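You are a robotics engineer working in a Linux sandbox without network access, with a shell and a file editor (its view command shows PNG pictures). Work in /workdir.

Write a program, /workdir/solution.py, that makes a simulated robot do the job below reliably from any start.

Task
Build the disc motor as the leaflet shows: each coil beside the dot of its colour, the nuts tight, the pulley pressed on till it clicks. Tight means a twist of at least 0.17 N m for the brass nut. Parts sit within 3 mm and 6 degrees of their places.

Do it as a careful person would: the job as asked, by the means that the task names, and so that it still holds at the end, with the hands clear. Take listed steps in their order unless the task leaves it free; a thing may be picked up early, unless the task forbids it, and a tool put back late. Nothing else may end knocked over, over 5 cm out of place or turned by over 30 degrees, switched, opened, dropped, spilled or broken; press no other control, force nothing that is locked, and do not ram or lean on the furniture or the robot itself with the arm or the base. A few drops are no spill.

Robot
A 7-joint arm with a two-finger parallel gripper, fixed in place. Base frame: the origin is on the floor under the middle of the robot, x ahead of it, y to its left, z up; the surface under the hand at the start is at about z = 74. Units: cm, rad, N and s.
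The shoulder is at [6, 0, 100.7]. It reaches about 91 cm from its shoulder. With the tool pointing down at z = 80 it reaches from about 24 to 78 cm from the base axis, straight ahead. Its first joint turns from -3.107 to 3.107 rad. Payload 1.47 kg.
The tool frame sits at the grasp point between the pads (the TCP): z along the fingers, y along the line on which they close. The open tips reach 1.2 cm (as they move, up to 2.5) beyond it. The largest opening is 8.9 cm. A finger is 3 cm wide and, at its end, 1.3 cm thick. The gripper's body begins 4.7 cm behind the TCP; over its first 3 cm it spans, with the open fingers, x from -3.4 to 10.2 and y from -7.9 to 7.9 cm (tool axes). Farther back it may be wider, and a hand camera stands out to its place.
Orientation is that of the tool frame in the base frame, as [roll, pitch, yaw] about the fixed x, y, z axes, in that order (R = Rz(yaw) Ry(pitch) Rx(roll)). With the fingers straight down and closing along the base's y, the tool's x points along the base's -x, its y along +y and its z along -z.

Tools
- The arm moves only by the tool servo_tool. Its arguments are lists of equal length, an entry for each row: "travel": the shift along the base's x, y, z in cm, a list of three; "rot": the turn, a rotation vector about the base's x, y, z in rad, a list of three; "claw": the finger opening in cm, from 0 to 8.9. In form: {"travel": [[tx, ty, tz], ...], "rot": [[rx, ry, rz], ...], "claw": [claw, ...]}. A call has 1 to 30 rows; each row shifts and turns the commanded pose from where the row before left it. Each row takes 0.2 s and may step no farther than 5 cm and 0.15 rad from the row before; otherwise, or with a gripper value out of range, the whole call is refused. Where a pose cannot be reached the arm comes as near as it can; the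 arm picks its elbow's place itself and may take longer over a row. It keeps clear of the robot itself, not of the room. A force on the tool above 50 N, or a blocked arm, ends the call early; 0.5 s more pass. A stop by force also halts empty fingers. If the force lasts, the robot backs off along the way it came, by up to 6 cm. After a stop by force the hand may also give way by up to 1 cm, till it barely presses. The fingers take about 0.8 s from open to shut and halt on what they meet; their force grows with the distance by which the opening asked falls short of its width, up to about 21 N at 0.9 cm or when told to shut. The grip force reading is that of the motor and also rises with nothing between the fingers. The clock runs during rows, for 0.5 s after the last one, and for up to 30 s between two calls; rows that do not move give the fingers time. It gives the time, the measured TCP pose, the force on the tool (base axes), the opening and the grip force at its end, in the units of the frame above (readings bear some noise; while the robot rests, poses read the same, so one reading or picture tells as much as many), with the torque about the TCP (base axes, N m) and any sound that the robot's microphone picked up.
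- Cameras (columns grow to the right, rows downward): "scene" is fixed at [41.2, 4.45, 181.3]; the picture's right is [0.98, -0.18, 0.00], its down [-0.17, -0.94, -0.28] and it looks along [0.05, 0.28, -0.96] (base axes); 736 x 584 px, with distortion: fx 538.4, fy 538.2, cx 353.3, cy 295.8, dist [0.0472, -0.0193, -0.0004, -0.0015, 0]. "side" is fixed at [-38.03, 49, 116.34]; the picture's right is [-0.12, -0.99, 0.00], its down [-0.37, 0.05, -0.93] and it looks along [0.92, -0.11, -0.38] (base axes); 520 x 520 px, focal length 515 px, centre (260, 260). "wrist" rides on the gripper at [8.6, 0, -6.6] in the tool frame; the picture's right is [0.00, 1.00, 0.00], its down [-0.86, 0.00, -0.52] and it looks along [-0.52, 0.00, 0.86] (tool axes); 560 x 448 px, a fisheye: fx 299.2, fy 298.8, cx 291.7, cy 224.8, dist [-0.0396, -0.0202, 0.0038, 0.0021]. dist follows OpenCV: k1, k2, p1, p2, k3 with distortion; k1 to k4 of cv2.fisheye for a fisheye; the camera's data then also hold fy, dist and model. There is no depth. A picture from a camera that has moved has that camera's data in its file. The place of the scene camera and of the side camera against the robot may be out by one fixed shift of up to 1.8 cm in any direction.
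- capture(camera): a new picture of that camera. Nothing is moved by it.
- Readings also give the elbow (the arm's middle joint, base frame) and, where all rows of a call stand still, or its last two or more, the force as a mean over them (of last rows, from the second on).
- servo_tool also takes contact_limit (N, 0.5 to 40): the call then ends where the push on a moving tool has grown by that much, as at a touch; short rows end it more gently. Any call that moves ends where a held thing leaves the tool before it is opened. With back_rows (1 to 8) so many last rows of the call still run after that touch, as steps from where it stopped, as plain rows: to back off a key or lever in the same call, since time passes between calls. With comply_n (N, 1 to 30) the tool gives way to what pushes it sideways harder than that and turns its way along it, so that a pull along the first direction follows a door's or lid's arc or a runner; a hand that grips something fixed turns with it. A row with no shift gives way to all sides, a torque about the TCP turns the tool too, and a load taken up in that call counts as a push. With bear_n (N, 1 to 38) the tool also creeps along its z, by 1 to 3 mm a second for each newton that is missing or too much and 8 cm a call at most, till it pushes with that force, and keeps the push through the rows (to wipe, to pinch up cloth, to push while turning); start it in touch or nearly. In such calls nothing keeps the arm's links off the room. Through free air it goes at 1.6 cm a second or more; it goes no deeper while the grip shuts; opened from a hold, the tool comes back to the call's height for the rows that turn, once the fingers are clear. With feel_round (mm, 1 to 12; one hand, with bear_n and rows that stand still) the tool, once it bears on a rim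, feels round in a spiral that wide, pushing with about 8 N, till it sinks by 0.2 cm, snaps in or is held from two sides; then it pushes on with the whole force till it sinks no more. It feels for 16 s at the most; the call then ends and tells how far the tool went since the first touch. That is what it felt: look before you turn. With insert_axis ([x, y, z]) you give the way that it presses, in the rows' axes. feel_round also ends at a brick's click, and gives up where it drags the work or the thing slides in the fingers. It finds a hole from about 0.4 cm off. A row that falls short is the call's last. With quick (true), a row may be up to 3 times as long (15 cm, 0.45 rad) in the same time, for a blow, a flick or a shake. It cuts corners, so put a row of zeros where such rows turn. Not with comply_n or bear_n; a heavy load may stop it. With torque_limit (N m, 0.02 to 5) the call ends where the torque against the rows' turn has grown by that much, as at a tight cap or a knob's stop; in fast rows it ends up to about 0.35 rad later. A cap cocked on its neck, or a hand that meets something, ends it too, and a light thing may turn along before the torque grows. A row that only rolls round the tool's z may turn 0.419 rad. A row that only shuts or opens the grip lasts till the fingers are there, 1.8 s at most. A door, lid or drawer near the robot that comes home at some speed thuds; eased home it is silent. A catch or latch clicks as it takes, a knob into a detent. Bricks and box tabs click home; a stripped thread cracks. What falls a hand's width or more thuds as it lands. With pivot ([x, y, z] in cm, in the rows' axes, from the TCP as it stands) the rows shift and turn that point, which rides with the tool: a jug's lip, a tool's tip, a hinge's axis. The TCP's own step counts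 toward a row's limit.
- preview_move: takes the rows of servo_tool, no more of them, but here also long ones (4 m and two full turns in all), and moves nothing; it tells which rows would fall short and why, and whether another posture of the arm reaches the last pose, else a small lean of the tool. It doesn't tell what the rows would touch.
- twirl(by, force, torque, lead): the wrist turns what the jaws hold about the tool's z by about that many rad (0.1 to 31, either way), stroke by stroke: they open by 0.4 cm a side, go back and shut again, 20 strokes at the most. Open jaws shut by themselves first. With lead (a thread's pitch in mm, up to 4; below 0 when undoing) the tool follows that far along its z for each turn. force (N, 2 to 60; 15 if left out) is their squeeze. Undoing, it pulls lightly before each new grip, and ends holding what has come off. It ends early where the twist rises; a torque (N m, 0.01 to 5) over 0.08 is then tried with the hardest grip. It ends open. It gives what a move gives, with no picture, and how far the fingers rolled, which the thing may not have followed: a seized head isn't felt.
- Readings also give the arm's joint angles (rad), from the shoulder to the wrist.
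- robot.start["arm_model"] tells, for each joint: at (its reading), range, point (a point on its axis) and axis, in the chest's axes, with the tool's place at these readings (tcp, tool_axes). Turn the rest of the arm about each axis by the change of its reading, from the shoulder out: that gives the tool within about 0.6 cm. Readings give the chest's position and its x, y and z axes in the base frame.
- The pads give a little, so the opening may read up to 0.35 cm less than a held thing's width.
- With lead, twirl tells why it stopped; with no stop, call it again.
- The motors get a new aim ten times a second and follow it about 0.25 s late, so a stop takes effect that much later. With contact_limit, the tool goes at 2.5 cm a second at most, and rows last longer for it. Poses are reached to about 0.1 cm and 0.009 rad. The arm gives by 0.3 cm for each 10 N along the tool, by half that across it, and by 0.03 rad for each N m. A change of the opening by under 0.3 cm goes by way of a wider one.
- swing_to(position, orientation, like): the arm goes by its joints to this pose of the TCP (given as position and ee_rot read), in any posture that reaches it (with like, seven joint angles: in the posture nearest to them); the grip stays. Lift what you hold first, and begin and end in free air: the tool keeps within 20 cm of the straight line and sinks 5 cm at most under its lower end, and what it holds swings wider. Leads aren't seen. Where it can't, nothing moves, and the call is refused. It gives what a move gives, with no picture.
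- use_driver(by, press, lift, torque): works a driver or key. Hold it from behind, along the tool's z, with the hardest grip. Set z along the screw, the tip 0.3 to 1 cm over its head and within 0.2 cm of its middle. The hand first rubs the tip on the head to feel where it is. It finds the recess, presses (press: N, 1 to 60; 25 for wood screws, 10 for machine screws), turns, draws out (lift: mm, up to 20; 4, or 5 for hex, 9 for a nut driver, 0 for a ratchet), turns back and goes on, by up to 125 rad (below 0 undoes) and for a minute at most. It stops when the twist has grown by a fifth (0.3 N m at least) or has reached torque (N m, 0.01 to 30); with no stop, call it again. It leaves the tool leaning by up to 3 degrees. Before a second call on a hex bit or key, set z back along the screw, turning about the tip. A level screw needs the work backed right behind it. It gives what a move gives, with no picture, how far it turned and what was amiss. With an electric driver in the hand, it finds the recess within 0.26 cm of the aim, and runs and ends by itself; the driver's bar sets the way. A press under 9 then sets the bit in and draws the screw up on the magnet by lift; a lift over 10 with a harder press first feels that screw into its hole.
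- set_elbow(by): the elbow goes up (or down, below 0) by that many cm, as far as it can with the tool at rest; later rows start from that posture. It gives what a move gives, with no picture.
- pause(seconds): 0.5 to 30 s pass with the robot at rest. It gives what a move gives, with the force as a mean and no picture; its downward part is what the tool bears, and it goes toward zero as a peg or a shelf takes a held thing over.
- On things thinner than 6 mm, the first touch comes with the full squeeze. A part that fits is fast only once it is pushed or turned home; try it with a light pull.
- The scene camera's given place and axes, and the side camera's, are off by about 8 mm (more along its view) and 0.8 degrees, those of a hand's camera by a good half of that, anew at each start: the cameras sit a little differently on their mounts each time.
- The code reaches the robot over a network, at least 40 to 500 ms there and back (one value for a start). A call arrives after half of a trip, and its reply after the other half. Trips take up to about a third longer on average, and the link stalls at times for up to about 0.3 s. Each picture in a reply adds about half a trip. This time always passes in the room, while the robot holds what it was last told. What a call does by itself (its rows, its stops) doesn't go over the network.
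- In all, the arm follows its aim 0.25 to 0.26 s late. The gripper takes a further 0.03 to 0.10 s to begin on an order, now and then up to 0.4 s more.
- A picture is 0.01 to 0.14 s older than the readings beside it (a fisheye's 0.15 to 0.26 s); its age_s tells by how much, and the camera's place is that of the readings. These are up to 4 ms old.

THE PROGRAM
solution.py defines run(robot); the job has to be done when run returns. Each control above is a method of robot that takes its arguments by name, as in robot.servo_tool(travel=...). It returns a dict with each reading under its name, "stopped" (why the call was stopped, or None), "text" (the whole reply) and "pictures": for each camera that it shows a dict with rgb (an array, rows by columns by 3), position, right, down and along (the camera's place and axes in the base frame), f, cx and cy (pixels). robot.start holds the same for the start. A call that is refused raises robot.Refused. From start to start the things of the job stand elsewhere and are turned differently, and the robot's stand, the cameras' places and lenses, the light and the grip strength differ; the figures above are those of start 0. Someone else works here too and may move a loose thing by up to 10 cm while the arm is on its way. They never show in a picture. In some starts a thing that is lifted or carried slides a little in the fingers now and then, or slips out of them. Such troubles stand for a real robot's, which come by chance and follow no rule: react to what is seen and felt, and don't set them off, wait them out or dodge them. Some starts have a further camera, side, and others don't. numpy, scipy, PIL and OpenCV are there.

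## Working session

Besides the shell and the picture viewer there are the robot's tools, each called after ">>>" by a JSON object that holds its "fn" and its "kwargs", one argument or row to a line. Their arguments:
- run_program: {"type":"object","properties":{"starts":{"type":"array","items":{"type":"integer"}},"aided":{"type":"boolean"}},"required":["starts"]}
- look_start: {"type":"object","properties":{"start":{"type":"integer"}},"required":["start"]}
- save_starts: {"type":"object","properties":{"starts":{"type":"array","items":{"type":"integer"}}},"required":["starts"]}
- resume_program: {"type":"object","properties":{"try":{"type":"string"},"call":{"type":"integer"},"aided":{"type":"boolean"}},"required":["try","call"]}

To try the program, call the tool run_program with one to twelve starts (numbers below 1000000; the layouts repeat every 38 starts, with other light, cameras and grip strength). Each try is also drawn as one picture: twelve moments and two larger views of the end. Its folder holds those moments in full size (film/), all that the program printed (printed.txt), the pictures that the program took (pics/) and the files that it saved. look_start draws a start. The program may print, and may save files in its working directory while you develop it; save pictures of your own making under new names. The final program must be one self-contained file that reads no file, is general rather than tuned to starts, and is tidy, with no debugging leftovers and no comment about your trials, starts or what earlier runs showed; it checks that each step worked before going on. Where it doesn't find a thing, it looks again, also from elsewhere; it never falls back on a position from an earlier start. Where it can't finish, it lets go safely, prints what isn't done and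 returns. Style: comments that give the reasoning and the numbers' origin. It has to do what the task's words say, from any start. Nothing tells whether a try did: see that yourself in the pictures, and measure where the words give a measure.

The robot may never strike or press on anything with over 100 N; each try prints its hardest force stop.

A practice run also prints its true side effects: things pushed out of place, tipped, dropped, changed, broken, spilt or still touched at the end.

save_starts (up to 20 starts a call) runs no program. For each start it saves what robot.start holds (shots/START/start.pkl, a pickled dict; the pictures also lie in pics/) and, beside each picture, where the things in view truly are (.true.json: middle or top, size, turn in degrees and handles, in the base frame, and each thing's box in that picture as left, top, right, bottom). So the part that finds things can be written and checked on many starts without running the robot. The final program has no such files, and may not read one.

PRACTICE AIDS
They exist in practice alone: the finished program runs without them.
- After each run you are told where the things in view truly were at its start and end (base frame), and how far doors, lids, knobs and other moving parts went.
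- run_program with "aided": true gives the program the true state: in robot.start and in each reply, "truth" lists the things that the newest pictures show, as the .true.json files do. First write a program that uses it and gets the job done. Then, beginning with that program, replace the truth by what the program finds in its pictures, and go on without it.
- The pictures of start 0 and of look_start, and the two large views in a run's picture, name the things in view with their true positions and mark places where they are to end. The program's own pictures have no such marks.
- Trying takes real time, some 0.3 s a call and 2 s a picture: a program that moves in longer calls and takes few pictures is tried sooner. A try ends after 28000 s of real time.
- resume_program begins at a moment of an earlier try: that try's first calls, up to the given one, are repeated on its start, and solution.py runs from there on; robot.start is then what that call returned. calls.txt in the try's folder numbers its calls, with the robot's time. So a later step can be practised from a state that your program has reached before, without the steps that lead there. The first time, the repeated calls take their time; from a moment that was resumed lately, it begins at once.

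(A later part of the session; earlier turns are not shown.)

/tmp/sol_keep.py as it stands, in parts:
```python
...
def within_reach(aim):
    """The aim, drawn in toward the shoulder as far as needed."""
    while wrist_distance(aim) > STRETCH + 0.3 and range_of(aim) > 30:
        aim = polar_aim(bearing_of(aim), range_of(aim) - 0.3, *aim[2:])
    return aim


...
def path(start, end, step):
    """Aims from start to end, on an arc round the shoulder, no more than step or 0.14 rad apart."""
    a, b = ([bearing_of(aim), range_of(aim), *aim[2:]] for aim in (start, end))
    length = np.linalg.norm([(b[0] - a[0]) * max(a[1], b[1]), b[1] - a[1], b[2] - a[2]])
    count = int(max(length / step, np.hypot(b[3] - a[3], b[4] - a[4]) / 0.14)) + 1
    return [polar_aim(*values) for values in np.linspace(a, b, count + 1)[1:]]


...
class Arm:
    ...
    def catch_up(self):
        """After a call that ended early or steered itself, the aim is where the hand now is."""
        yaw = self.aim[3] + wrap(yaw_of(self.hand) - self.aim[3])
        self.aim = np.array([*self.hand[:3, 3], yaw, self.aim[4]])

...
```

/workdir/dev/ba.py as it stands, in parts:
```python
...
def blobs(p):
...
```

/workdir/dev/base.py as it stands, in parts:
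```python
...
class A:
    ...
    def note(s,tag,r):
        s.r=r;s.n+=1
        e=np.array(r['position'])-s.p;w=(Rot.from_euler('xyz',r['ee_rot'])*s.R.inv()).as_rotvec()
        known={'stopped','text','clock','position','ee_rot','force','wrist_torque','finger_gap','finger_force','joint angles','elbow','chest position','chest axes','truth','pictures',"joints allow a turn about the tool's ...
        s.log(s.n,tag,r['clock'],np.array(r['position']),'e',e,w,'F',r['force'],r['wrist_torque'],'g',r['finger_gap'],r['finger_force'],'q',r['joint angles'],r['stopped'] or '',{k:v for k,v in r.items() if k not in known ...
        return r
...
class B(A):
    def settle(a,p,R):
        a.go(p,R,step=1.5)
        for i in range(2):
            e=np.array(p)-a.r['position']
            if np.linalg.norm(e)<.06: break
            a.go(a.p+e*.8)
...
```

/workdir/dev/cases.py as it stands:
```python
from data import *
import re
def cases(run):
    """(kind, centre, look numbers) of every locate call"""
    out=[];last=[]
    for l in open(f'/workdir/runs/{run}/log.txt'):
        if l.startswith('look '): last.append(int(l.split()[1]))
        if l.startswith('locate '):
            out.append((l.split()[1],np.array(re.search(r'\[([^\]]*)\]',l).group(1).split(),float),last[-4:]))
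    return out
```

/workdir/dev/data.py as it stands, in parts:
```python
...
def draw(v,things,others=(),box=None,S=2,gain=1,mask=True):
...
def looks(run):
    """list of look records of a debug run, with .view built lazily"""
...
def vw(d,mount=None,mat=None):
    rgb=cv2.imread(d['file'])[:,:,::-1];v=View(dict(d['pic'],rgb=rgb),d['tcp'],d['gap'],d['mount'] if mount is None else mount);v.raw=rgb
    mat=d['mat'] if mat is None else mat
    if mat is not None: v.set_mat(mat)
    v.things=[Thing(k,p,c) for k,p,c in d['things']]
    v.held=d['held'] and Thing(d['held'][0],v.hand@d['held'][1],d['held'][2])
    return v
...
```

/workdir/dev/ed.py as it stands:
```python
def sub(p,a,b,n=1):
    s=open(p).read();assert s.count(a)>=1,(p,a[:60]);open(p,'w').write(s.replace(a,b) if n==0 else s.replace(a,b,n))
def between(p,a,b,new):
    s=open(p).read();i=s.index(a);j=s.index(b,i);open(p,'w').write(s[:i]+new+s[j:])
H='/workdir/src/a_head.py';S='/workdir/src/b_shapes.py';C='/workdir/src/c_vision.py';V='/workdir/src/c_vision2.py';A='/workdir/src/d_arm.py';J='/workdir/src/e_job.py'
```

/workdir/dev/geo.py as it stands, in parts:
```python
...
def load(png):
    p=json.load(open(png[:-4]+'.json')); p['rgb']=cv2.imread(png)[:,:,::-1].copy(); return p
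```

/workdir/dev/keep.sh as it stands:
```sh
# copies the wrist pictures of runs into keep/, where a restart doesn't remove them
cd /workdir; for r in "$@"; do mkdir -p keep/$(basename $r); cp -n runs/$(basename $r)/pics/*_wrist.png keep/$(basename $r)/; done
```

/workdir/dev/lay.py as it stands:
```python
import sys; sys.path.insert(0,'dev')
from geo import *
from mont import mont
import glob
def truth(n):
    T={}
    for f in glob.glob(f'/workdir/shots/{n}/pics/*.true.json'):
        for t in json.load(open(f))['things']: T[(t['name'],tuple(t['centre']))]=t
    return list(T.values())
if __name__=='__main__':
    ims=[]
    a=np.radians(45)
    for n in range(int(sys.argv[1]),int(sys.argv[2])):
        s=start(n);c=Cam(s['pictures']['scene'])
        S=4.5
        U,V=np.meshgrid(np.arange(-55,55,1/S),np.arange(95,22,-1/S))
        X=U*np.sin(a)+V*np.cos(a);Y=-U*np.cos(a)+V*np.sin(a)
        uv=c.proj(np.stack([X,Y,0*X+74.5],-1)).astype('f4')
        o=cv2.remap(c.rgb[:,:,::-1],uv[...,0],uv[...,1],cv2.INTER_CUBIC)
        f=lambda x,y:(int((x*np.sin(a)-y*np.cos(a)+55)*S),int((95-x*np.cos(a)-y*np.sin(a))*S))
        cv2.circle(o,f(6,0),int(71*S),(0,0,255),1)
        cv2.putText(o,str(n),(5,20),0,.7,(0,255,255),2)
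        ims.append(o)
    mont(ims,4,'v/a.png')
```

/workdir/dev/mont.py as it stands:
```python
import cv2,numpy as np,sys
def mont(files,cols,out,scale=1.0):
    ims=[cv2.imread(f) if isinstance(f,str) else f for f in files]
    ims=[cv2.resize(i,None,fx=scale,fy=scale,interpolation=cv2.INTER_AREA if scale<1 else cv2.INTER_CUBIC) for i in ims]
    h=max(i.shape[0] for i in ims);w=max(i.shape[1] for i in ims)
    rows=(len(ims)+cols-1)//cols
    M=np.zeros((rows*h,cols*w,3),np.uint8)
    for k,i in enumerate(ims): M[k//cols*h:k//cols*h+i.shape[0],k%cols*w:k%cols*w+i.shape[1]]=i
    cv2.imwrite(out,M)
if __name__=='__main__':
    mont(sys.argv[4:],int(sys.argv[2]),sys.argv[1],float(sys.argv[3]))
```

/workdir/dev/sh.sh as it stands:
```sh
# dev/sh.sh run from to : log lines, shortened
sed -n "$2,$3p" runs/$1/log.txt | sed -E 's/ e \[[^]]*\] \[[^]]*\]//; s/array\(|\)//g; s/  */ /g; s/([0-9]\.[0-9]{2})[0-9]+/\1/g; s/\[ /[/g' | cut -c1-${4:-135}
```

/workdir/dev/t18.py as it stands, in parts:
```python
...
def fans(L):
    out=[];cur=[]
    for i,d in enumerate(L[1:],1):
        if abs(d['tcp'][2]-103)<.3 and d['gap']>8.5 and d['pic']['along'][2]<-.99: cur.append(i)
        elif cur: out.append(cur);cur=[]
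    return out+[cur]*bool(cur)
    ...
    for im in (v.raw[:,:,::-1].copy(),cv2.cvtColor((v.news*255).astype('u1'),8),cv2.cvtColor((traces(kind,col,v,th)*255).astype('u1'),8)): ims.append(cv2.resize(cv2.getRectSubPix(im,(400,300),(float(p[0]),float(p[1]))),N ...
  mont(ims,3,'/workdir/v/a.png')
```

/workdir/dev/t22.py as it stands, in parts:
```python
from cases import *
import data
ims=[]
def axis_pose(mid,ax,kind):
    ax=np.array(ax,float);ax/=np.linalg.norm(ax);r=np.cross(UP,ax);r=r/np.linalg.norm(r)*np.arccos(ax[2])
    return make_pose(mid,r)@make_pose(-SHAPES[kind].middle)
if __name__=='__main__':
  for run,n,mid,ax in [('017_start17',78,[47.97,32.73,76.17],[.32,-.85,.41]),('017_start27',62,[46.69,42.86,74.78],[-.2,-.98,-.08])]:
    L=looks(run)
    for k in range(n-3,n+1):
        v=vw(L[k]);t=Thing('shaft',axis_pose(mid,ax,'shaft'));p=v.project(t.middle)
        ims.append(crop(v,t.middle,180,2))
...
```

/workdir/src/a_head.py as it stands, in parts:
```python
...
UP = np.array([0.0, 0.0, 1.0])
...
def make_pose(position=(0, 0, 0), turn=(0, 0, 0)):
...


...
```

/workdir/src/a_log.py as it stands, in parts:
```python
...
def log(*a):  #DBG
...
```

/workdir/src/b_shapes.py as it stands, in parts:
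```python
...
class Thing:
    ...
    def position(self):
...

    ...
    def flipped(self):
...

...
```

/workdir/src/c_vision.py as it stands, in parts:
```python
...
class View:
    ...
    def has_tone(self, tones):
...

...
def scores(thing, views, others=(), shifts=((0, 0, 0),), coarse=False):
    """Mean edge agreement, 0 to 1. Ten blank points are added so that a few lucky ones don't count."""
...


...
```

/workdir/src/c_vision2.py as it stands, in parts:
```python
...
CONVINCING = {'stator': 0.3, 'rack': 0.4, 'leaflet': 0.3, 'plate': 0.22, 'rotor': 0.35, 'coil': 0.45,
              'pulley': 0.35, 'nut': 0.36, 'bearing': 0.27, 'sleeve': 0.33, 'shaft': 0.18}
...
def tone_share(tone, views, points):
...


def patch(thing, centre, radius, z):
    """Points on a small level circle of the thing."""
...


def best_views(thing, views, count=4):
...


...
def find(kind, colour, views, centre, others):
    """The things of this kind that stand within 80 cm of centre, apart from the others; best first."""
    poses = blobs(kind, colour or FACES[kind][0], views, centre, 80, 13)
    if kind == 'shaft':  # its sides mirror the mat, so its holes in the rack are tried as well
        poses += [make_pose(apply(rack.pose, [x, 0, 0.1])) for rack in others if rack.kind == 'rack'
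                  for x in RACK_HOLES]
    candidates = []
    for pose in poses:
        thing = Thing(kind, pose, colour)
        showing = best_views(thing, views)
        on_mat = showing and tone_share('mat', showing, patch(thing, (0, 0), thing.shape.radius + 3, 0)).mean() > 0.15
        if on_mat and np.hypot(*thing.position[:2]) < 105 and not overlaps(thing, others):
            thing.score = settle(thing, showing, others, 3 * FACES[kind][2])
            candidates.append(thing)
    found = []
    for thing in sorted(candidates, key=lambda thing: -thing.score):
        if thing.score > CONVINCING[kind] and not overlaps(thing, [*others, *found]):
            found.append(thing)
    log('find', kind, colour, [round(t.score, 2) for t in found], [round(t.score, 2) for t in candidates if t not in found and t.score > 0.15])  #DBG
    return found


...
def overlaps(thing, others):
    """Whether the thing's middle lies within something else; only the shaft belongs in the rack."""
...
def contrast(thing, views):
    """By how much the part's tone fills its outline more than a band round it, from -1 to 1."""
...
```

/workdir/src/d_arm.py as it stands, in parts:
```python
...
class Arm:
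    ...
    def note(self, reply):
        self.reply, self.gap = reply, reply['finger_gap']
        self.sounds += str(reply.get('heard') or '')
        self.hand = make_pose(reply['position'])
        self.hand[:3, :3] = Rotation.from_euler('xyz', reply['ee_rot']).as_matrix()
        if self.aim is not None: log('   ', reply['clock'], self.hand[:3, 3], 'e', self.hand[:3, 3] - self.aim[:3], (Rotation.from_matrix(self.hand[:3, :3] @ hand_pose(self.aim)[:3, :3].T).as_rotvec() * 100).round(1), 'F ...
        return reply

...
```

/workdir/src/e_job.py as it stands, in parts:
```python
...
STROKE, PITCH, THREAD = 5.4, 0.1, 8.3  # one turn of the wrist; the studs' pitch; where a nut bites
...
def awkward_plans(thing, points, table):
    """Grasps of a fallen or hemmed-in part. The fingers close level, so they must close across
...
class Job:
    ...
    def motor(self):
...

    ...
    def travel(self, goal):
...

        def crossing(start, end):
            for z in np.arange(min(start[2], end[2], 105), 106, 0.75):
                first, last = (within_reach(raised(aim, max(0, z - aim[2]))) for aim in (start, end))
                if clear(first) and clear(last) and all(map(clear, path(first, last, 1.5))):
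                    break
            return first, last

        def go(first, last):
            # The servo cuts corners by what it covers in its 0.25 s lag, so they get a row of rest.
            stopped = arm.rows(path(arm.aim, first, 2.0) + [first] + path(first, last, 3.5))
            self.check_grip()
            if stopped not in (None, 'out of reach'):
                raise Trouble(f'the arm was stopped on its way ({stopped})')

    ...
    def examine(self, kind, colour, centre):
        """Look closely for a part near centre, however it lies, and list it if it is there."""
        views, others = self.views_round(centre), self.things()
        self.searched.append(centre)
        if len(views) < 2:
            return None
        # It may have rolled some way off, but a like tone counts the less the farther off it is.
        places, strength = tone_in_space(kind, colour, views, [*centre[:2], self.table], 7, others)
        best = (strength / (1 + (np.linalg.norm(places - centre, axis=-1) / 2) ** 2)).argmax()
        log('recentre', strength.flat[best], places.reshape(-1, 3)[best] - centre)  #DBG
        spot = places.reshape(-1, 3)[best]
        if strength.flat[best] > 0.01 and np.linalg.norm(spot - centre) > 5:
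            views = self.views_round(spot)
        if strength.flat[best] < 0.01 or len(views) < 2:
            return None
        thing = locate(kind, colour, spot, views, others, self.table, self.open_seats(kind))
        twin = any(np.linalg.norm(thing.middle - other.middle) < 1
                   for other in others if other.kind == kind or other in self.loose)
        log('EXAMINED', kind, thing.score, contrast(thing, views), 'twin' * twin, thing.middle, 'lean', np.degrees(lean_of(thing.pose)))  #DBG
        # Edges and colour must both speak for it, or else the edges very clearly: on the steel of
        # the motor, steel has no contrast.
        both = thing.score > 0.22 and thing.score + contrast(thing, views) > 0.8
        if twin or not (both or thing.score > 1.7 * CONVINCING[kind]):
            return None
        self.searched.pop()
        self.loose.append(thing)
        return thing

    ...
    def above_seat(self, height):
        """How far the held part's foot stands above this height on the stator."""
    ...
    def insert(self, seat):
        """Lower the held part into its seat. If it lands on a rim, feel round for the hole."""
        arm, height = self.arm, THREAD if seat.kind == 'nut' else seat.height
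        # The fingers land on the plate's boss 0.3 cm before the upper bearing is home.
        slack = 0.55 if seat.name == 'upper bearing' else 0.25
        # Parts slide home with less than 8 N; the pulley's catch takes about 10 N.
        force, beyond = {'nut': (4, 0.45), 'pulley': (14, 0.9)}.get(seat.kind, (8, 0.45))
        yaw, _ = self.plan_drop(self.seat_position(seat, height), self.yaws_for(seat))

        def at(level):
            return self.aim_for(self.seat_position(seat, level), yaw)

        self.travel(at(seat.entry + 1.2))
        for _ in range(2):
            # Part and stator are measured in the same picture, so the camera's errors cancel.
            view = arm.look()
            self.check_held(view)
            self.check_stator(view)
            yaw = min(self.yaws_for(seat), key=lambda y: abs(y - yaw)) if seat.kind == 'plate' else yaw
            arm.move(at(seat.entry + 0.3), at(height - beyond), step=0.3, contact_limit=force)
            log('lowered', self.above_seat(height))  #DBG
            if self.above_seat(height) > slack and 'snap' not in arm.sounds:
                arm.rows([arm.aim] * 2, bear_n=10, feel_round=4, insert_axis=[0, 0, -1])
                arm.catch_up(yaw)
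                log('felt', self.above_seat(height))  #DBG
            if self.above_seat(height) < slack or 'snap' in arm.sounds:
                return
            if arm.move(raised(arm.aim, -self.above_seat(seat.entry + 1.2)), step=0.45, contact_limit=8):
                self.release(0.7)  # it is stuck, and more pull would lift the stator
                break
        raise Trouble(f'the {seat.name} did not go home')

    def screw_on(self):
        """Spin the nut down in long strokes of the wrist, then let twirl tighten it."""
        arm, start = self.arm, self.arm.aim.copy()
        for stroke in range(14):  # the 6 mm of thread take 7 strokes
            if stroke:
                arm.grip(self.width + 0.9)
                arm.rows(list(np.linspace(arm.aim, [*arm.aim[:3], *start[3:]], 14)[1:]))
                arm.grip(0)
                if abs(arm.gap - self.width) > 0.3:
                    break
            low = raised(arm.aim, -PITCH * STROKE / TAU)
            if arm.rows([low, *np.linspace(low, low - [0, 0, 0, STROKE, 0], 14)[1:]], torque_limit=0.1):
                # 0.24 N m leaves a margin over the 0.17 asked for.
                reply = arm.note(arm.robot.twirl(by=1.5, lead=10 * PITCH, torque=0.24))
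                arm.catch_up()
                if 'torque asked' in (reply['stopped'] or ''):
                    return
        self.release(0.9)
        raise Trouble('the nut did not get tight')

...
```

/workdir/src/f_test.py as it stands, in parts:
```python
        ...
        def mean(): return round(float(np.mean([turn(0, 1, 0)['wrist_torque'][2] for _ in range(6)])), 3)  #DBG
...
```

>>> {"fn": "run_program", "kwargs": {
  "starts": [24,30,31]
}}

```text
start 24: the program ran to its end; ended at 611 s after 293 calls; force stops 0; side effects: none; picture: runs/020_start24/film.png
truly, at the start (base frame, cm): stator plate middle [47.6, 31.6, 78.5], turned -47.0 degrees; red pole coil middle [29.8, 33.7, 75.2], turned 22.0 degrees; yellow pole coil middle [20.2, 40.9, 75.2], turned -71.0 degrees; blue pole coil middle [9.6, 52.3, 75.2], turned -146.0 degrees; red pole coil middle [24.6, 36.7, 75.2], turned 114.0 degrees; yellow pole coil middle [39.7, 49.2, 75.2], turned -46.0 degrees; blue pole coil middle [20.0, 50.3, 75.2], turned 55.0 degrees; ball bearing middle [36.3, 54.1, 74.6], turned 47.0 degrees; ball bearing middle [26.8, 47.3, 74.6], turned 4.0 degrees; motor shaft middle [46.8, 52.2, 78.2], turned -45.0 degrees; rotor disc middle [56.7, 12.7, 75.0], turned -40.0 degrees; spacer sleeve middle [47.9, 62.2, 76.6], turned -18.0 degrees; spacer sleeve middle [54.4, 67.2, 76.6], turned 163.0 degrees; spacer sleeve middle [33.6, 37.5, 76.6], turned 19.0 degrees; bearing plate middle [71.6, 23.2, 74.6], turned -45.0 degrees; brass nut middle [60.6, 0.7, 75.0], turned -159.0 degrees
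truly, at the end (base frame, cm): stator plate middle [47.6, 31.4, 78.5], turned -49.0 degrees; red pole coil middle [29.8, 33.7, 75.2], turned 22.0 degrees; yellow pole coil middle [20.2, 40.9, 75.2], turned -71.0 degrees; blue pole coil middle [9.6, 52.3, 75.2], turned -146.0 degrees; red pole coil middle [24.6, 36.7, 75.2], turned 114.0 degrees; yellow pole coil middle [39.7, 49.2, 75.2], turned -46.0 degrees; blue pole coil middle [20.0, 50.3, 75.2], turned 55.0 degrees; ball bearing middle [36.3, 54.1, 74.6], turned 47.0 degrees; ball bearing middle [26.8, 47.3, 74.6], turned 4.0 degrees; motor shaft middle [46.8, 52.2, 78.2], turned -45.0 degrees; rotor disc middle [56.7, 12.7, 75.0], turned -40.0 degrees; spacer sleeve middle [40.1, 34.0, 78.4], turned -5.0 degrees; spacer sleeve middle [45.3, 19.2, 74.8], turned 52.0 degrees; spacer sleeve middle [53.7, 36.6, 78.4], turned -17.0 degrees; bearing plate middle [71.6, 23.2, 74.6], turned -45.0 degrees; brass nut middle [60.6, 0.7, 75.0], turned -159.0 degrees
sleeve: no sleeve was found
sleeve: the arm was stopped on its way (out of reach)
sleeve: the sleeve did not go home
sleeve: the held thing left the tool; the commanded pose is now the measured o
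sleeve: no sleeve was found
sleeve: no sleeve was found
Not done: sleeve, bearing plate, nut

start 30: the program ran to its end; ended at 546 s after 348 calls; force stops 0; side effects: none; picture: runs/020_start30/film.png
truly, at the start (base frame, cm): stator plate middle [46.7, 30.0, 78.5], turned -44.0 degrees; red pole coil middle [29.1, 29.7, 75.2], turned -47.0 degrees; yellow pole coil middle [23.8, 35.2, 75.2], turned -9.0 degrees; blue pole coil middle [26.4, 53.7, 75.2], turned -73.0 degrees; red pole coil middle [35.4, 48.6, 75.2], turned 124.0 degrees; yellow pole coil middle [24.8, 42.8, 75.2], turned -18.0 degrees; blue pole coil middle [15.8, 49.2, 75.2], turned 144.0 degrees; ball bearing middle [40.7, 68.5, 74.6], turned -100.0 degrees; ball bearing middle [46.6, 65.4, 74.6], turned 178.0 degrees; motor shaft middle [46.8, 52.2, 78.2], turned -45.0 degrees; rotor disc middle [52.9, 11.7, 75.0], turned -46.0 degrees; spacer sleeve middle [61.9, 33.2, 76.6], turned -39.0 degrees; spacer sleeve middle [24.6, 65.5, 76.6], turned 116.0 degrees; spacer sleeve middle [17.3, 43.5, 76.6], turned 109.0 degrees; bearing plate middle [77.8, 20.0, 74.6], turned -48.0 degrees; brass nut middle [65.9, -1.2, 75.0], turned 95.0 degrees
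truly, at the end (base frame, cm): stator plate middle [46.8, 30.0, 78.5], turned -44.0 degrees; red pole coil middle [29.1, 29.7, 75.2], turned -47.0 degrees; yellow pole coil middle [23.8, 35.2, 75.2], turned -9.0 degrees; blue pole coil middle [26.4, 53.7, 75.2], turned -73.0 degrees; red pole coil middle [35.4, 48.6, 75.2], turned 124.0 degrees; yellow pole coil middle [24.8, 42.8, 75.2], turned -18.0 degrees; blue pole coil middle [15.8, 49.2, 75.2], turned 144.0 degrees; ball bearing middle [40.7, 68.5, 74.6], turned -100.0 degrees; ball bearing middle [46.6, 65.4, 74.6], turned 178.0 degrees; motor shaft middle [46.8, 52.2, 78.2], turned -45.0 degrees; rotor disc middle [52.9, 11.7, 75.0], turned -46.0 degrees; spacer sleeve middle [52.4, 35.7, 78.4], turned -32.0 degrees; spacer sleeve middle [49.0, 22.3, 78.4], turned 78.0 degrees; spacer sleeve middle [39.1, 31.9, 78.4], turned 69.0 degrees; bearing plate middle [48.2, 31.4, 81.6], turned -44.0 degrees; brass nut middle [65.9, -1.2, 75.0], turned 95.0 degrees
The motor is built.

start 31: the program ran to its end; ended at 545 s after 337 calls; force stops 0; side effects: none; picture: runs/020_start31/film.png
truly, at the start (base frame, cm): stator plate middle [51.1, 35.2, 78.5], turned 60.0 degrees; red pole coil middle [31.0, 36.2, 75.2], turned 134.0 degrees; yellow pole coil middle [19.2, 38.0, 75.2], turned -167.0 degrees; blue pole coil middle [18.4, 47.7, 75.2], turned -68.0 degrees; red pole coil middle [37.8, 26.6, 75.2], turned -12.0 degrees; yellow pole coil middle [29.2, 44.7, 75.2], turned -62.0 degrees; blue pole coil middle [22.5, 43.2, 75.2], turned -61.0 degrees; ball bearing middle [69.2, 28.2, 74.6], turned 83.0 degrees; ball bearing middle [36.6, 47.0, 74.6], turned 136.0 degrees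; motor shaft middle [46.8, 52.2, 78.2], turned -45.0 degrees; rotor disc middle [55.9, 11.4, 75.0], turned -49.0 degrees; spacer sleeve middle [36.2, 52.1, 76.6], turned -119.0 degrees; spacer sleeve middle [24.6, 64.3, 76.6], turned -62.0 degrees; spacer sleeve middle [15.3, 58.3, 76.6], turned 112.0 degrees; bearing plate middle [76.8, 15.7, 74.6], turned -53.0 degrees; brass nut middle [62.7, 3.3, 75.0], turned 97.0 degrees
truly, at the end (base frame, cm): stator plate middle [51.0, 35.3, 78.5], turned 59.0 degrees; red pole coil middle [31.0, 36.2, 75.2], turned 134.0 degrees; yellow pole coil middle [19.2, 38.0, 75.2], turned -167.0 degrees; blue pole coil middle [18.4, 47.7, 75.2], turned -68.0 degrees; red pole coil middle [37.8, 26.6, 75.2], turned -12.0 degrees; yellow pole coil middle [29.2, 44.7, 75.2], turned -62.0 degrees; blue pole coil middle [22.5, 43.2, 75.2], turned -61.0 degrees; ball bearing middle [69.2, 28.2, 74.6], turned 83.0 degrees; ball bearing middle [36.6, 47.0, 74.6], turned 136.0 degrees; motor shaft middle [46.8, 52.2, 78.2], turned -45.0 degrees; rotor disc middle [55.9, 11.4, 75.0], turned -49.0 degrees; spacer sleeve middle [44.1, 39.4, 78.4], turned -125.0 degrees; spacer sleeve middle [50.9, 27.3, 78.4], turned -105.0 degrees; spacer sleeve middle [58.0, 39.2, 78.4], turned 59.0 degrees; bearing plate middle [52.8, 36.3, 81.6], turned -61.0 degrees; brass nut middle [44.2, 39.4, 82.7], turned -93.0 degrees
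The motor is built.
```

```bash
cd /workdir && bash dev/keep.sh runs/020_*; for s in 30 31; do grep "^X" runs/020_start$s/log.txt | cut -c3-150 | awk '/^mean/{printf " mean %s",$2;next}{printf "\n%s",$0}'; echo; done; n=$(grep -n "^plan sleeve" runs/020_start24/log.txt | sed -n 3p | cut -d: -f1); bash dev/sh.sh 020_start24 $n $((n+14)) 160; n=$(grep -n "^plan sleeve" runs/020_start24/log.txt | sed -n 4p | cut -d: -f1); bash dev/sh.sh 020_start24 $n $((n+42)) 160
```

```text
first T -0.12 f 28.4 q7 2.302 stopped in row 14: the torque grew by th  mean -0.007
zero -0.042
step T 0.14 f 28.4 q7 -1.477   mean 0.043
step T 0.2 f 28.0 q7 -1.342   mean 0.068
step T 0.29 f 27.9 q7 -1.204   mean 0.133
step T 0.18 f 28.1 q7 -1.063   mean 0.113
step T 0.11 f 27.7 q7 -0.937   mean 0.023
step T 0.15 f 27.8 q7 -0.801   mean 0.073
step T 0.24 f 27.8 q7 -0.668   mean 0.105
step T 0.11 f 27.9 q7 -0.527   mean 0.065
step T 0.07 f 28.0 q7 -0.393   mean -0.032
step T 0.22 f 27.8 q7 -0.264   mean 0.147
lim0.17 T -0.13 f 28.1 q7 -1.731 stopped in row 4: the torque grew by the  mean -0.035
lim0.2 T -0.11 f 28.2 q7 -1.716 stopped in row 7: the torque grew by the  mean -0.04
lim0.22 T -0.08 f 28.1 q7 -1.703 stopped in row 7: the torque grew by the  mean -0.023
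lim0.24 T -0.03 f 27.8 q7 -1.679 stopped in row 8: the torque grew by the  mean -0.012
lim0.27 T -0.07 f 28.4 q7 -1.656 stopped in row 8: the torque grew by the  mean 0.008
{'torque': 0.24} T -0.03 f 0.0 q7 -1.641 the twist at the wrist rose to the torqu 
   ['fingers rolled: 0.279', 'strokes: 2', 'stopped: the twist at the wrist rose to the torque asked for']
{'torque': 0.2} T 0.01 f 0.1 q7 -1.649 the twist at the wrist rose to the torqu 
   ['fingers rolled: 0.279', 'strokes: 2', 'stopped: the twist at the wrist rose to the torque asked for']
{'torque': 0.24, 'force': 60} T -0.01 f 0.1 q7 -1.625 the twist at the wrist rose to the torqu 
   ['fingers rolled: 0.367', 'strokes: 2', 'stopped: the twist at the wrist rose to the torque asked for']
{'torque': 0.3, 'force': 60} T 0.0 f 0.0 q7 -0.939  
   ['fingers rolled: 0.995', 'strokes: 2']

first T 0.01 f 26.4 q7 -2.569 stopped in row 3: the torque grew by the  mean 0.027
zero 0.035
step T 0.01 f 26.3 q7 -1.883   mean 0.057
step T 0.13 f 27.3 q7 -1.744   mean 0.057
step T 0.22 f 26.6 q7 -1.604   mean 0.108
step T 0.2 f 26.8 q7 -1.457   mean 0.083
step T 0.19 f 27.2 q7 -1.314   mean 0.072
step T 0.06 f 26.8 q7 -1.168   mean -0.007
step T 0.22 f 26.5 q7 -1.028   mean 0.06
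step T 0.12 f 27.0 q7 -0.883   mean 0.098
step T 0.04 f 26.9 q7 -0.756   mean 0.022
step T -0.04 f 26.4 q7 -0.614   mean -0.032
lim0.17 T -0.09 f 27.2 q7 -1.894 stopped in row 2: the torque grew by the  mean 0.01
lim0.2 T -0.02 f 26.2 q7 -1.981 stopped in row 2: the torque grew by the  mean 0.04
lim0.22 T -0.03 f 26.9 q7 -1.986 stopped in row 2: the torque grew by the  mean 0.003
lim0.24 T 0.03 f 27.5 q7 -1.963 stopped in row 3: the torque grew by the  mean 0.048
lim0.27 T -0.04 f 27.0 q7 -1.974 stopped in row 2: the torque grew by the  mean 0.053
{'torque': 0.24} T 0.02 f 0.0 q7 -1.93 the twist at the wrist rose to the torqu 
   ['fingers rolled: 0.017', 'strokes: 2', 'stopped: the twist at the wrist rose to the torque asked for']
{'torque': 0.2} T -0.01 f 0.1 q7 -1.96 the twist at the wrist rose to the torqu 
   ['fingers rolled: 0.017', 'strokes: 2', 'stopped: the twist at the wrist rose to the torque asked for']
{'torque': 0.24, 'force': 60} T -0.02 f 0.1 q7 -1.936 the twist at the wrist rose to the torqu 
   ['fingers rolled: 0.017', 'strokes: 2', 'stopped: the twist at the wrist rose to the torque asked for']
{'torque': 0.3, 'force': 60} T -0.01 f 0.1 q7 -1.374 the twist at the wrist rose to the torqu 
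   ['fingers rolled: 0.506', 'strokes: 2', 'stopped: the twist at the wrist rose to the torque asked for']
plan sleeve [1.32, 1.63, [53.38, 66.7 , 79.57, 0.5 , 0.8 ], 1.6, 3.0]
PICK sleeve None [54.39 67.24 73.96]
travel [53.38 66.7 83.81 0.5 0.8 ]
 306.9 [47.13 57.17 90.57] F [-0.1 0.1 1.1] g 3.94 q [0.03 0.01 1.63 -1.88] 
SHORT ['out of reach, approached as far as the arm can: row 5 (row 5: the arm is stretched; short by 0.8 cm and 0.14 rad']
 308.5 [47.21 57.34 90.55] F [0.5 0.2 0.6] g 3.94 q [0.04 0.03 1.62 -1.82] 
SHORT ['out of reach, approached as far as the arm can: row 1 (row 1: the arm is stretched; short by 0.4 cm and 0.07 rad']
TROUBLE the arm was stopped on its way (out of reach at 308.5
 310.5 [44.21 53.22 103.03] F [0. -0.6 0.3] g 3.94 q [0.05 0.03 1.64 -1.81] 
 313.7 [44.38 53.43 103. ] F [0.2 -0.3 0.4] g 3.94 q [0.01 -0.01 1.64 0. ] 
 315.5 [44.37 53.45 102.96] F [1.2 0.1 -0.6] g 8.89 q [0.01 -0.01 1.65 0. ] 
 318.9 [-10.5 57.65 103.03] F [0.4 -0.7 -0.9] g 8.89 q [0.12 -0.01 0.53 0.01] 
 320.3 [-10.5 57.65 103.03] F [1. -0.5 0.5] g 8.89 q [0.12 -0.01 0.53 0.01] 
look 41
 323.9 [5.29 38. 102.97] F [-0.5 0.1 0.3] g 8.89 q [0.01 0.01 0.64 -0.01] 
plan sleeve [1.32, 1.63, [53.38, 66.7 , 79.57, 0.5 , 0.8 ], 1.6, 3.0]
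PICK sleeve None [54.39 67.24 73.96]
travel [53.38 66.7 83.81 0.5 0.8 ]
 383.6 [74.5 29.99 99.22] F [-0.7 -0.4 -1.3] g 3.99 q [0.16 -0.66 0.49 0.81] 
 387.2 [53.48 66.78 97.21] F [-0.4 1.1 -0.3] g 3.99 q [0.18 -0.85 0.66 1.02] 
 391.1 [53.36 66.66 83.74] F [-0.4 0.3 0.1] g 3.99 q [0.04 -0.97 0.46 1.25] 
 392.4 [53.38 66.64 83.74] F [0.1 0.3 0. ] g 2.99 q [0.04 -0.97 0.46 1.25] 
 393.8 [53.38 66.64 83.74] F [-0.5 -0.4 -0.1] g 2.99 q [0.04 -0.97 0.46 1.25] 
look 52
hover sleeve 0.49 0.41 [-0.01 -0.06 0. ]
 397.8 [53.37 66.62 79.48] F [-0.2 -0.3 -0.7] g 2.99 q [-0. -0.99 0.41 1.31] 
 399.4 [53.38 66.62 79.51] F [-0.3 0.3 -0.7] g 1.58 q [-0. -0.99 0.41 1.31] 
 400.8 [53.38 66.62 79.51] F [0.3 0. -0.1] g 1.58 q [-0. -0.99 0.41 1.31] 
look 53
gripped 0.48 [0.02 -0.05 0. ] in hand [-3.18 0.05 4.69]
plan_drop [0.84 0.05 0.84]
plan_drop [0.84 0.05 0.84]
travel [48.22 23.81 89.66 0.05 0.8 ]
 404.7 [53.45 66.64 85.56] F [-0.3 0. 0.5] g 1.58 q [0.39 -0.94 0.22 0.62] 
 406.9 [53.39 66.59 102.88] F [0.1 1.4 -0.2] g 1.58 q [0.61 -0.73 0.54 0.38] 
 409.7 [48.16 23.8 102.96] F [1.1 -0.1 0.3] g 1.58 q [0.01 0.01 0.1 -0.01] 
 413.2 [48.13 23.76 90.45] F [-0.9 0.7 0.5] g 1.58 q [0.23 1.54 -0.63 -0.84] 
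 414.5 [48.16 23.79 89.66] F [0.3 0.1 -0.3] g 1.58 q [0.23 1.49 -0.63 -0.79] 
 415.9 [48.16 23.79 89.68] F [-0.2 0.7 -1.6] g 1.58 q [0.23 1.49 -0.63 -0.79] 
look 54
held sleeve 0.11 0.52 0.52 [0.25 -0.03 -0.23] [0. 1.33 -0. ]
stator 0.63 stator False [-0. -0.01 0. ] -0.1
 423.9 [48.39 23.75 81.35] F [-0.3 -0.1 4.6] g 1.58 q [0.23 1.1 -0.71 -0.37] 
 425.4 [48.39 23.75 81.34] F [1.1 0. -0.4] g 1.58 q [0.23 1.09 -0.72 -0.37] stopped in row 2: the force on the tool changed by as much as was asked; the command
lowered 0.34
 443.0 [48.1 23.4 81.29] F [-2. 1.7 10.7] g 1.58 q [0.22 1.1 -0.73 -0.34] 
felt 0.3
 447.6 [48.11 23.13 88.82] F [0.3 0.6 -0.2] g 1.58 q [0.21 1.53 -0.62 -0.81] 
 449.0 [48.1 23.18 88.8 ] F [-0.1 -0.1 0.3] g 1.58 q [0.21 1.53 -0.62 -0.81] 
look 55
held sleeve 0.43 0.48 0.48 [-0.03 -0.01 -0.03] [0. -0.34 -0. ]
stator 0.45 stator False [0.12 -0.21 0. ] -0.21
 452.1 [48.34 23.32 88.37] F [-0.3 1. 1.3] g 1.58 q [0.21 1.48 -0.59 -0.79] stopped in row 5: the force on the tool changed by as much as was asked; the command
lowered 7.36
 458.9 [48.02 23.39 81.29] F [-0.7 -1.2 0.1] g 1.58 q [0.23 1.03 -0.76 -0.3 ] stopped in row 2: it sank and bears again, or is held from two sides; the commande
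felt 0.32
 463.5 [48.18 23.52 89.36] F [0.2 0.4 0.1] g 1.58 q [0.22 1.45 -0.63 -0.75] 
TROUBLE the sleeve did not go home at 463.5
```

```bash
cd /workdir/dev && cat > t.py <<'E'
from t18 import *
import data
run='019_start24';L=looks(run);F=fans(L);m=L[20]['mount'];mat=L[20]['mat'];V=[vw(L[n],m,mat) for n in F[0]];th=vw(L[20]).things;st=th[0]
t=Thing('sleeve',make_pose([54.4,67.2,st.position[2]]));B=best_views(t,V);print(len(B),settle(t,B,th,.6),[round(scores(t,[v],th)[0],2) for v in B],t.position)
print([tone_share('black',V,(t.position+z*UP)[None]) for z in (.4,2.6,5.2)],tone_share('mat',B,patch(t,(0,0),3.8,0)).mean(),overlaps(t,th))
centre=np.array([*np.mean([v.eye[:2] for v in V],0),st.position[2]])
print([p[:2,3].round(1) for p in blobs('sleeve','black',V,centre,80,25)])
ims=[]
for v in B[:3]: ims.append(draw(v,[t],th,S=1))
for v in B[:3]: ims.append(cv2.cvtColor((v.has_tone(['black'])*255).astype('u1'),8))
mont(ims,3,'/workdir/v/a.png')
E
python3 t.py; cd ..; grep -h "^held" runs/01[367]_*/log.txt | awk '$5>$3+0.2' | sed -E 's/  */ /g' | cut -c6-70 | sort | column -c 200 | head -40
```

```text
4 0.40389963325168465 [0.59, 0.5, -0.01, 0.42] [54.387 67.28  73.97 ]
[array([0.832], dtype=float32), array([0.824], dtype=float32), array([0.83], dtype=float32)] 0.85599834 False
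[array([47.9, 62.1]), array([33.5, 37.5]), array([15.9, 32.5]), array([32.7, 19.9]), array([-26.3,  21.3]), array([-34.1,  84.9]), array([ 25.3, -13.1]), array([-28.9,  23.9]), array([-8.7, 20.7]), array([ 10.3, -45.3]), array([-29.7,  31.3]), array([-27.7,  19.3]), array([54.3, 67.1]), array([-30.9,  22.3]), array([-4.3, 31.1]), array([-38.3,  87.7]), array([39.1,  4.1]), array([ 2.5, 34.9]), array([ 33.3, -16.5]), array([ 12.3, -47.3]), array([18.9, 31.7]), array([-35.1,  86.1]), array([-40.5,  87.5]), array([-27.7,  25.9]), array([15.3, 21.1])]bash: column: command not found
```

View /workdir/v/a.png

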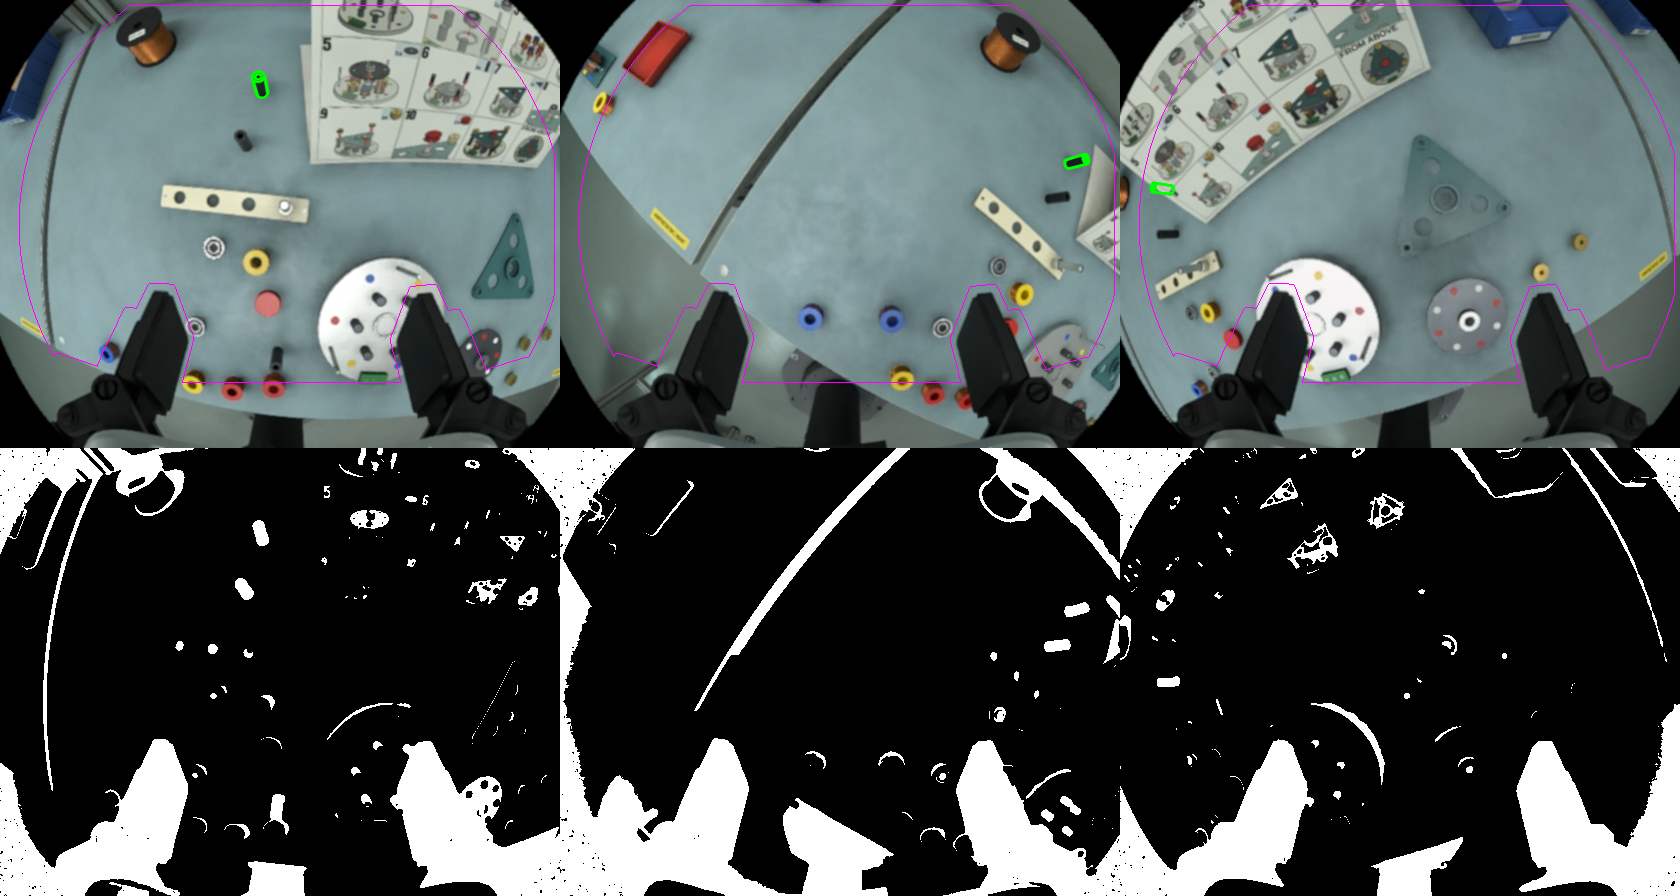

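```bash
cd /workdir && grep -h "^held" runs/01[367]_*/log.txt runs/020*/log.txt | awk '$5>$3+0.25' | sed -E 's/  */ /g; s/\[ /[/g; s/ \]/]/g' | cut -c6-70 | sort | paste - - | head -40; grep -h "^lowered\|^felt" runs/01[67]_*/log.txt | awk '{k=$1; if($2>0.25)c[k]++; n[k]++} END{for(k in n)print k,n[k],c[k]}'; grep -h -B1 "^felt" runs/01[367]_*/log.txt | grep -c felt; for f in runs/01[367]_*/log.txt; do awk '/^SEAT/{s=$2} /^lowered/{l=$2} /^felt/{printf "%s:%s>%s ", s,l,$2}' $f; done
```

```text
bearing 0.16 0.6 0.6 [-0.08 -0. 0.2] [-0. -0.73 0.]	bearing 0.21 0.28 [-0.22 0.06 0.21] [-0. -1.88 -0.]
bearing 0.26 0.29 [-0.11 -0.02 0.16] [-0. 2.7 -0.]	bearing 0.26 0.29 [0.1 0.01 -0.04] [0. 3.08 -0.]
bearing 0.3 0.32 [0.05 -0.01 -0.05] [0. 0.61 0.]	bearing 0.43 0.44 [-0.08 -0.01 0.07] [-0. -0.56 -0.]
bearing 0.43 0.46 [-0.08 0.02 0.07] [-0. -0.37 -0.]	bearing 0.44 0.45 [-0.01 -0.01 0.01] [-0. -0.61 0.]
bearing 0.44 0.45 [-0.16 0. 0.14] [0. -1.48 -0.]	bearing 0.46 0.46 [-0.08 0. 0.07] [-0. -0.83 -0.]
bearing 0.47 0.48 [-0.05 -0. 0.03] [-0. -0.92 0.]	bearing 0.47 0.5 [-0.05 0. 0.03] [0. -1.63 -0.]
bearing 0.49 0.51 [-0.09 0. 0.07] [0. -1.85 -0.]	bearing 0.49 0.52 [-0.08 -0. 0.06] [-0. -2.09 0.]
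bearing 0.5 0.51 [-0.11 -0. 0.11] [-0. -1.16 0.]	bearing 0.51 0.51 [-0.03 0. 0.02] [-0. -0.75 0.]
bearing 0.51 0.52 [-0.06 0. 0.04] [-0. -1.12 -0.]	bearing 0.51 0.52 [-0.07 -0. 0.06] [-0. -1.16 0.]
bearing 0.52 0.52 [-0.04 0. 0.03] [-0. -0.42 -0.]	bearing 0.53 0.53 [-0.02 -0. 0.04] [-0. -0.09 -0.]
bearing 0.55 0.56 [-0.05 -0. 0.02] [-0. -1.2 0.]	bearing 0.56 0.56 [0.01 0. -0.02] [0. -0.21 -0.]
bearing 0.57 0.57 [-0. 0. 0.01] [0. -0.25 -0.]	bearing 0.57 0.58 [-0.07 0. 0.05] [0. -0.78 -0.]
bearing 0.59 0.59 [0. -0. -0.01] [-0. -0.11 0.]	bearing 0.59 0.6 [-0.03 0. 0.03] [0. -0.16 -0.]
bearing 0.59 0.6 [-0.08 -0. 0.06] [0. -0.89 -0.]	bearing 0.59 0.61 [-0.06 -0. 0.05] [0. -0.06 -0.]
bearing 0.59 0.64 [0.03 -0.01 -0.04] [-0. 1.18 -0.]	bearing 0.6 0.6 [-0.01 0. 0.01] [-0. -0.2 0.]
bearing 0.6 0.6 [-0.03 -0. 0.01] [-0. -1.16 0.]	bearing 0.6 0.6 [0.01 0. -0.01] [-0. -0.23 -0.]
bearing 0.6 0.6 [0.02 -0.01 -0.03] [0. -0.5 0.]	bearing 0.6 0.61 [-0.02 0. 0.02] [0. -0.04 0.]
bearing 0.6 0.61 [0.04 0.01 -0.05] [0. 0.03 0.]	bearing 0.61 0.61 [0. -0.02 -0.02] [-0. 0.1 0.]
bearing 0.61 0.62 [-0.03 -0. 0.01] [0. -1.07 -0.]	bearing 0.62 0.66 [0.01 -0. -0.03] [-0. 0.38 -0.]
bearing 0.63 0.65 [0.03 -0.01 -0.04] [0. 0.68 -0.]	bearing 0.63 0.67 [-0.01 -0. -0.01] [-0. 0.25 -0.]
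bearing 0.66 0.67 [0. 0. -0.01] [0. -0.36 -0.]	bearing 0.67 0.68 [0.03 -0.02 -0.04] [0. 0.44 -0.]
bearing 0.67 0.7 [-0.06 -0. 0.04] [0. 0.16 -0.]	bearing 0.69 0.69 [-0.01 0. 0.01] [0. -0.12 0.]
bearing 0.7 0.7 [0.01 -0. -0.01] [0. -0.04 0.]	bearing 0.7 0.7 [0.03 0. -0.03] [0. 0.08 0.]
bearing 0.74 0.74 [-0.01 -0. 0.] [-0. -0.34 0.]	bearing 0.74 0.75 [-0.02 -0. 0.02] [-0. 0.13 -0.]
bearing 0.75 0.74 [-0.01 0. 0.02] [-0. 0.11 -0.]	bearing 0.75 0.75 [-0.02 0. 0.01] [-0. -0.41 -0.]
coil 0.1 0.33 0.55 [-0.08 0.01 0.32] [0. -3.15 -0.]	coil 0.11 0.13 0.51 [-0.06 -0. 0.42] [0. -0.45 -0.]
coil 0.16 0.18 0.54 [-0.08 0.01 0.5] [0. -2.97 -0.]	coil 0.17 0.22 [0.22 -0.01 -0.09] [-0. 6.16 -0.]
coil 0.42 0.49 [-0.08 0.01 0.11] [-0. 0.34 -0.]	coil 0.44 0.48 [-0.05 0.03 0.05] [-0. -0.54 -0.]
coil 0.44 0.5 [-0.06 -0. 0.08] [0. 0.24 -0.]	coil 0.45 0.48 [-0.11 0.02 0.09] [-0. -0.85 -0.]
coil 0.45 0.49 [-0.04 0.02 0.03] [0. -0.69 -0.]	coil 0.45 0.49 [-0.08 0.01 0.08] [0. -0.56 0.]
coil 0.45 0.49 [-0.09 0.01 0.08] [0. -0.46 -0.]	coil 0.45 0.5 [-0.1 0.01 0.09] [0. -0.39 -0.]
coil 0.46 0.47 [-0.07 -0.02 0.06] [-0. -0.6 0.]	coil 0.46 0.49 [-0.01 -0. 0.03] [-0. 0.71 0.]
coil 0.46 0.49 [-0.09 0.01 0.04] [-0. -1.73 -0.]	coil 0.46 0.49 [-0.09 0.01 0.07] [0. -0.45 -0.]
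coil 0.46 0.5 [-0. 0. 0.03] [0. 1.21 0.]	coil 0.46 0.5 [-0.01 0.01 -0.] [0. -1.2 -0.]
coil 0.46 0.5 [-0.08 0.01 0.09] [-0. -0.54 0.]	coil 0.47 0.47 [-0.03 -0.01 0.03] [0. -0.53 0.]
coil 0.47 0.53 [-0.05 0.01 0.04] [-0. 0.69 0.]	coil 0.47 0.53 [-0.07 -0.01 0.08] [-0. 0.79 0.]
coil 0.47 0.53 [-0.12 0.01 0.15] [0. -0.21 0.]	coil 0.47 0.56 [-0.13 0. 0.1] [-0. -0.72 -0.]
coil 0.48 0.49 [-0.03 -0. 0.02] [-0. -0.7 -0.]	coil 0.48 0.49 [-0.03 0.01 0.03] [-0. 0.02 -0.]
coil 0.48 0.49 [-0.04 0.01 0.04] [-0. -0.6 0.]	coil 0.48 0.5 [0.01 0. 0.01] [-0. 0.97 0.]
coil 0.48 0.51 [-0. 0. 0.02] [0. 1.02 0.]	coil 0.48 0.52 [-0.05 0.01 0.07] [-0. 0.48 0.]
lowered 265 18
felt 10 1
23
sleeve:6.88>-0.3 nut:0.63>-0.1 sleeve:7.07>-0.01 sleeve:6.96>-0.01 sleeve:7.04>-0.07 nut:0.58>-0.06 sleeve:6.81>-0.21 nut:0.66>-0.11 nut:0.58>-0.02 bearing:0.31>0.01 nut:0.71>-0.02 lower:0.39>-0.19 sleeve:6.97>-0.04 sleeve:6.99>-0.0 nut:0.57>-0.11 nut:0.7>-0.03 coil:0.39>0.35 nut:0.58>-0.16 coil:2.28>-0.02 lower:0.28>-0.26 lower:0.33>-0.15 sleeve:6.98>0.01 sleeve:5.12>-0.08 
```

```bash
cd /workdir/dev && python3 - <<'E'
from ed import *
# nut
sub(J,'''        arm, start = self.arm, self.arm.aim.copy()
        for stroke in range(14):''','''        arm, start = self.arm, self.arm.aim.copy()
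        # 0.24 N m leaves a margin over the 0.17 asked for. A weak grip slips on the nut before that.
        torques = [0.24, 0.21, 0.19]
        for stroke in range(14):''')
sub(J,'''                # 0.24 N m leaves a margin over the 0.17 asked for.
                reply = arm.note(arm.robot.twirl(by=1.5, lead=10 * PITCH, torque=0.24))
                arm.catch_up()
                if 'torque asked' in (reply['stopped'] or ''):
                    return
''','''                reply = arm.note(arm.robot.twirl(by=1.5, lead=10 * PITCH, torque=torques[0]))
                arm.catch_up()
                log('twirl', torques[0], reply['stopped'])  #DBG
                if 'torque asked' in (reply['stopped'] or ''):
                    return
                torques = torques[1:] or torques
''')
sub(A,"'g', self.gap, 'q'","'g', self.gap, 'f', reply['finger_force'], 'q'")
sub(V,"views, centre, 80, 13)","views, centre, 80, 40)")
# travel
sub(J,'''        def crossing(start, end):''','''        def across(first, last, step):
            return [within_reach(aim) for aim in path(first, last, step)]

        def crossing(start, end):''')
sub(J,"all(map(clear, path(first, last, 1.5)))","all(map(clear, across(first, last, 1.5)))")
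sub(J,"[first] + path(first, last, 3.5))\n","[first] + across(first, last, 3.0))\n")
# insert
sub(J,'''        # The fingers land on the plate's boss 0.3 cm before the upper bearing is home.
        slack = 0.55 if seat.name == 'upper bearing' else 0.25
''','''        # The fingers land on the plate's boss 0.3 cm before the upper bearing is home.
        home = 0.55 if seat.name == 'upper bearing' else 0.25
        # A part's height in the hand may be misjudged by 0.4 cm, but a rim would hold it higher still.
        past_the_rim = np.clip((seat.entry - height) / 2, home, 0.55)
''')
sub(J,"if self.above_seat(height) > slack and 'snap'","if self.above_seat(height) > home and 'snap'")
sub(J,"if self.above_seat(height) < slack or 'snap'","if self.above_seat(height) < past_the_rim or 'snap'")
# examine
between(J,"        # Edges and colour must both speak for it, or else","        self.searched.pop()",'''        # Edges and colour make up for each other: bare steel has weak edges on the mat, which it
        # mirrors, and no contrast on the steel of the motor.
        if twin or thing.score < 0.2 or thing.score / CONVINCING[kind] + 2 * contrast(thing, views) < 2.1:
            return None
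''')
E
cat > t23.py <<'E'
from t22 import *
import data
data.log=lambda *a:None
L=looks('017_start26') if 0 else None
D=[];f=open('/workdir/runs/017_start26/looks.pkl','rb')
for i in range(54): D.append(pickle.load(f))
th=[Thing(k,p,c) for k,p,c in D[-1]['things']];st=th[0]
t=Thing('coil',axis_pose([37.29,26.08,77.33],[-.32,-.95,0],'coil'),'yellow')
pts=np.vstack([x.skin for x in th]);pts=pts[np.hypot(*(pts-t.middle).T[:2])<35]
t0=time.time();P=list(awkward_plans(t,pts,st.position[2]))+list(awkward_plans(t.flipped(),pts,st.position[2]));print(len(P),time.time()-t0)
for p in sorted(P,key=lambda p:-p.merit)[:3]+sorted(P,key=lambda p:-p.room)[:3]: print([np.round(x,2) for x in p[:5]])
E
python3 t23.py
```

```text
2200 10.684078454971313
[2.7, -0.11, array([37.4 , 26.42, 79.24,  1.25, -0.4 ]), 3.2, 3.9]
[2.58, -0.11, array([37.41, 26.42, 79.27, -1.9 ,  0.5 ]), 3.2, 3.9]
[2.57, -0.08, array([37.79, 27.57, 79.11,  1.25, -0.2 ]), 3.2, 3.9]
[0.9, -0.05, array([37.8 , 27.6 , 79.11,  1.25, -0.2 ]), 3.2, 3.9]
[2.57, -0.08, array([37.79, 27.57, 79.11,  1.25, -0.2 ]), 3.2, 3.9]
[1.96, -0.11, array([37.28, 26.05, 79.59, -1.9 , -0.2 ]), 3.2, 3.9]
```

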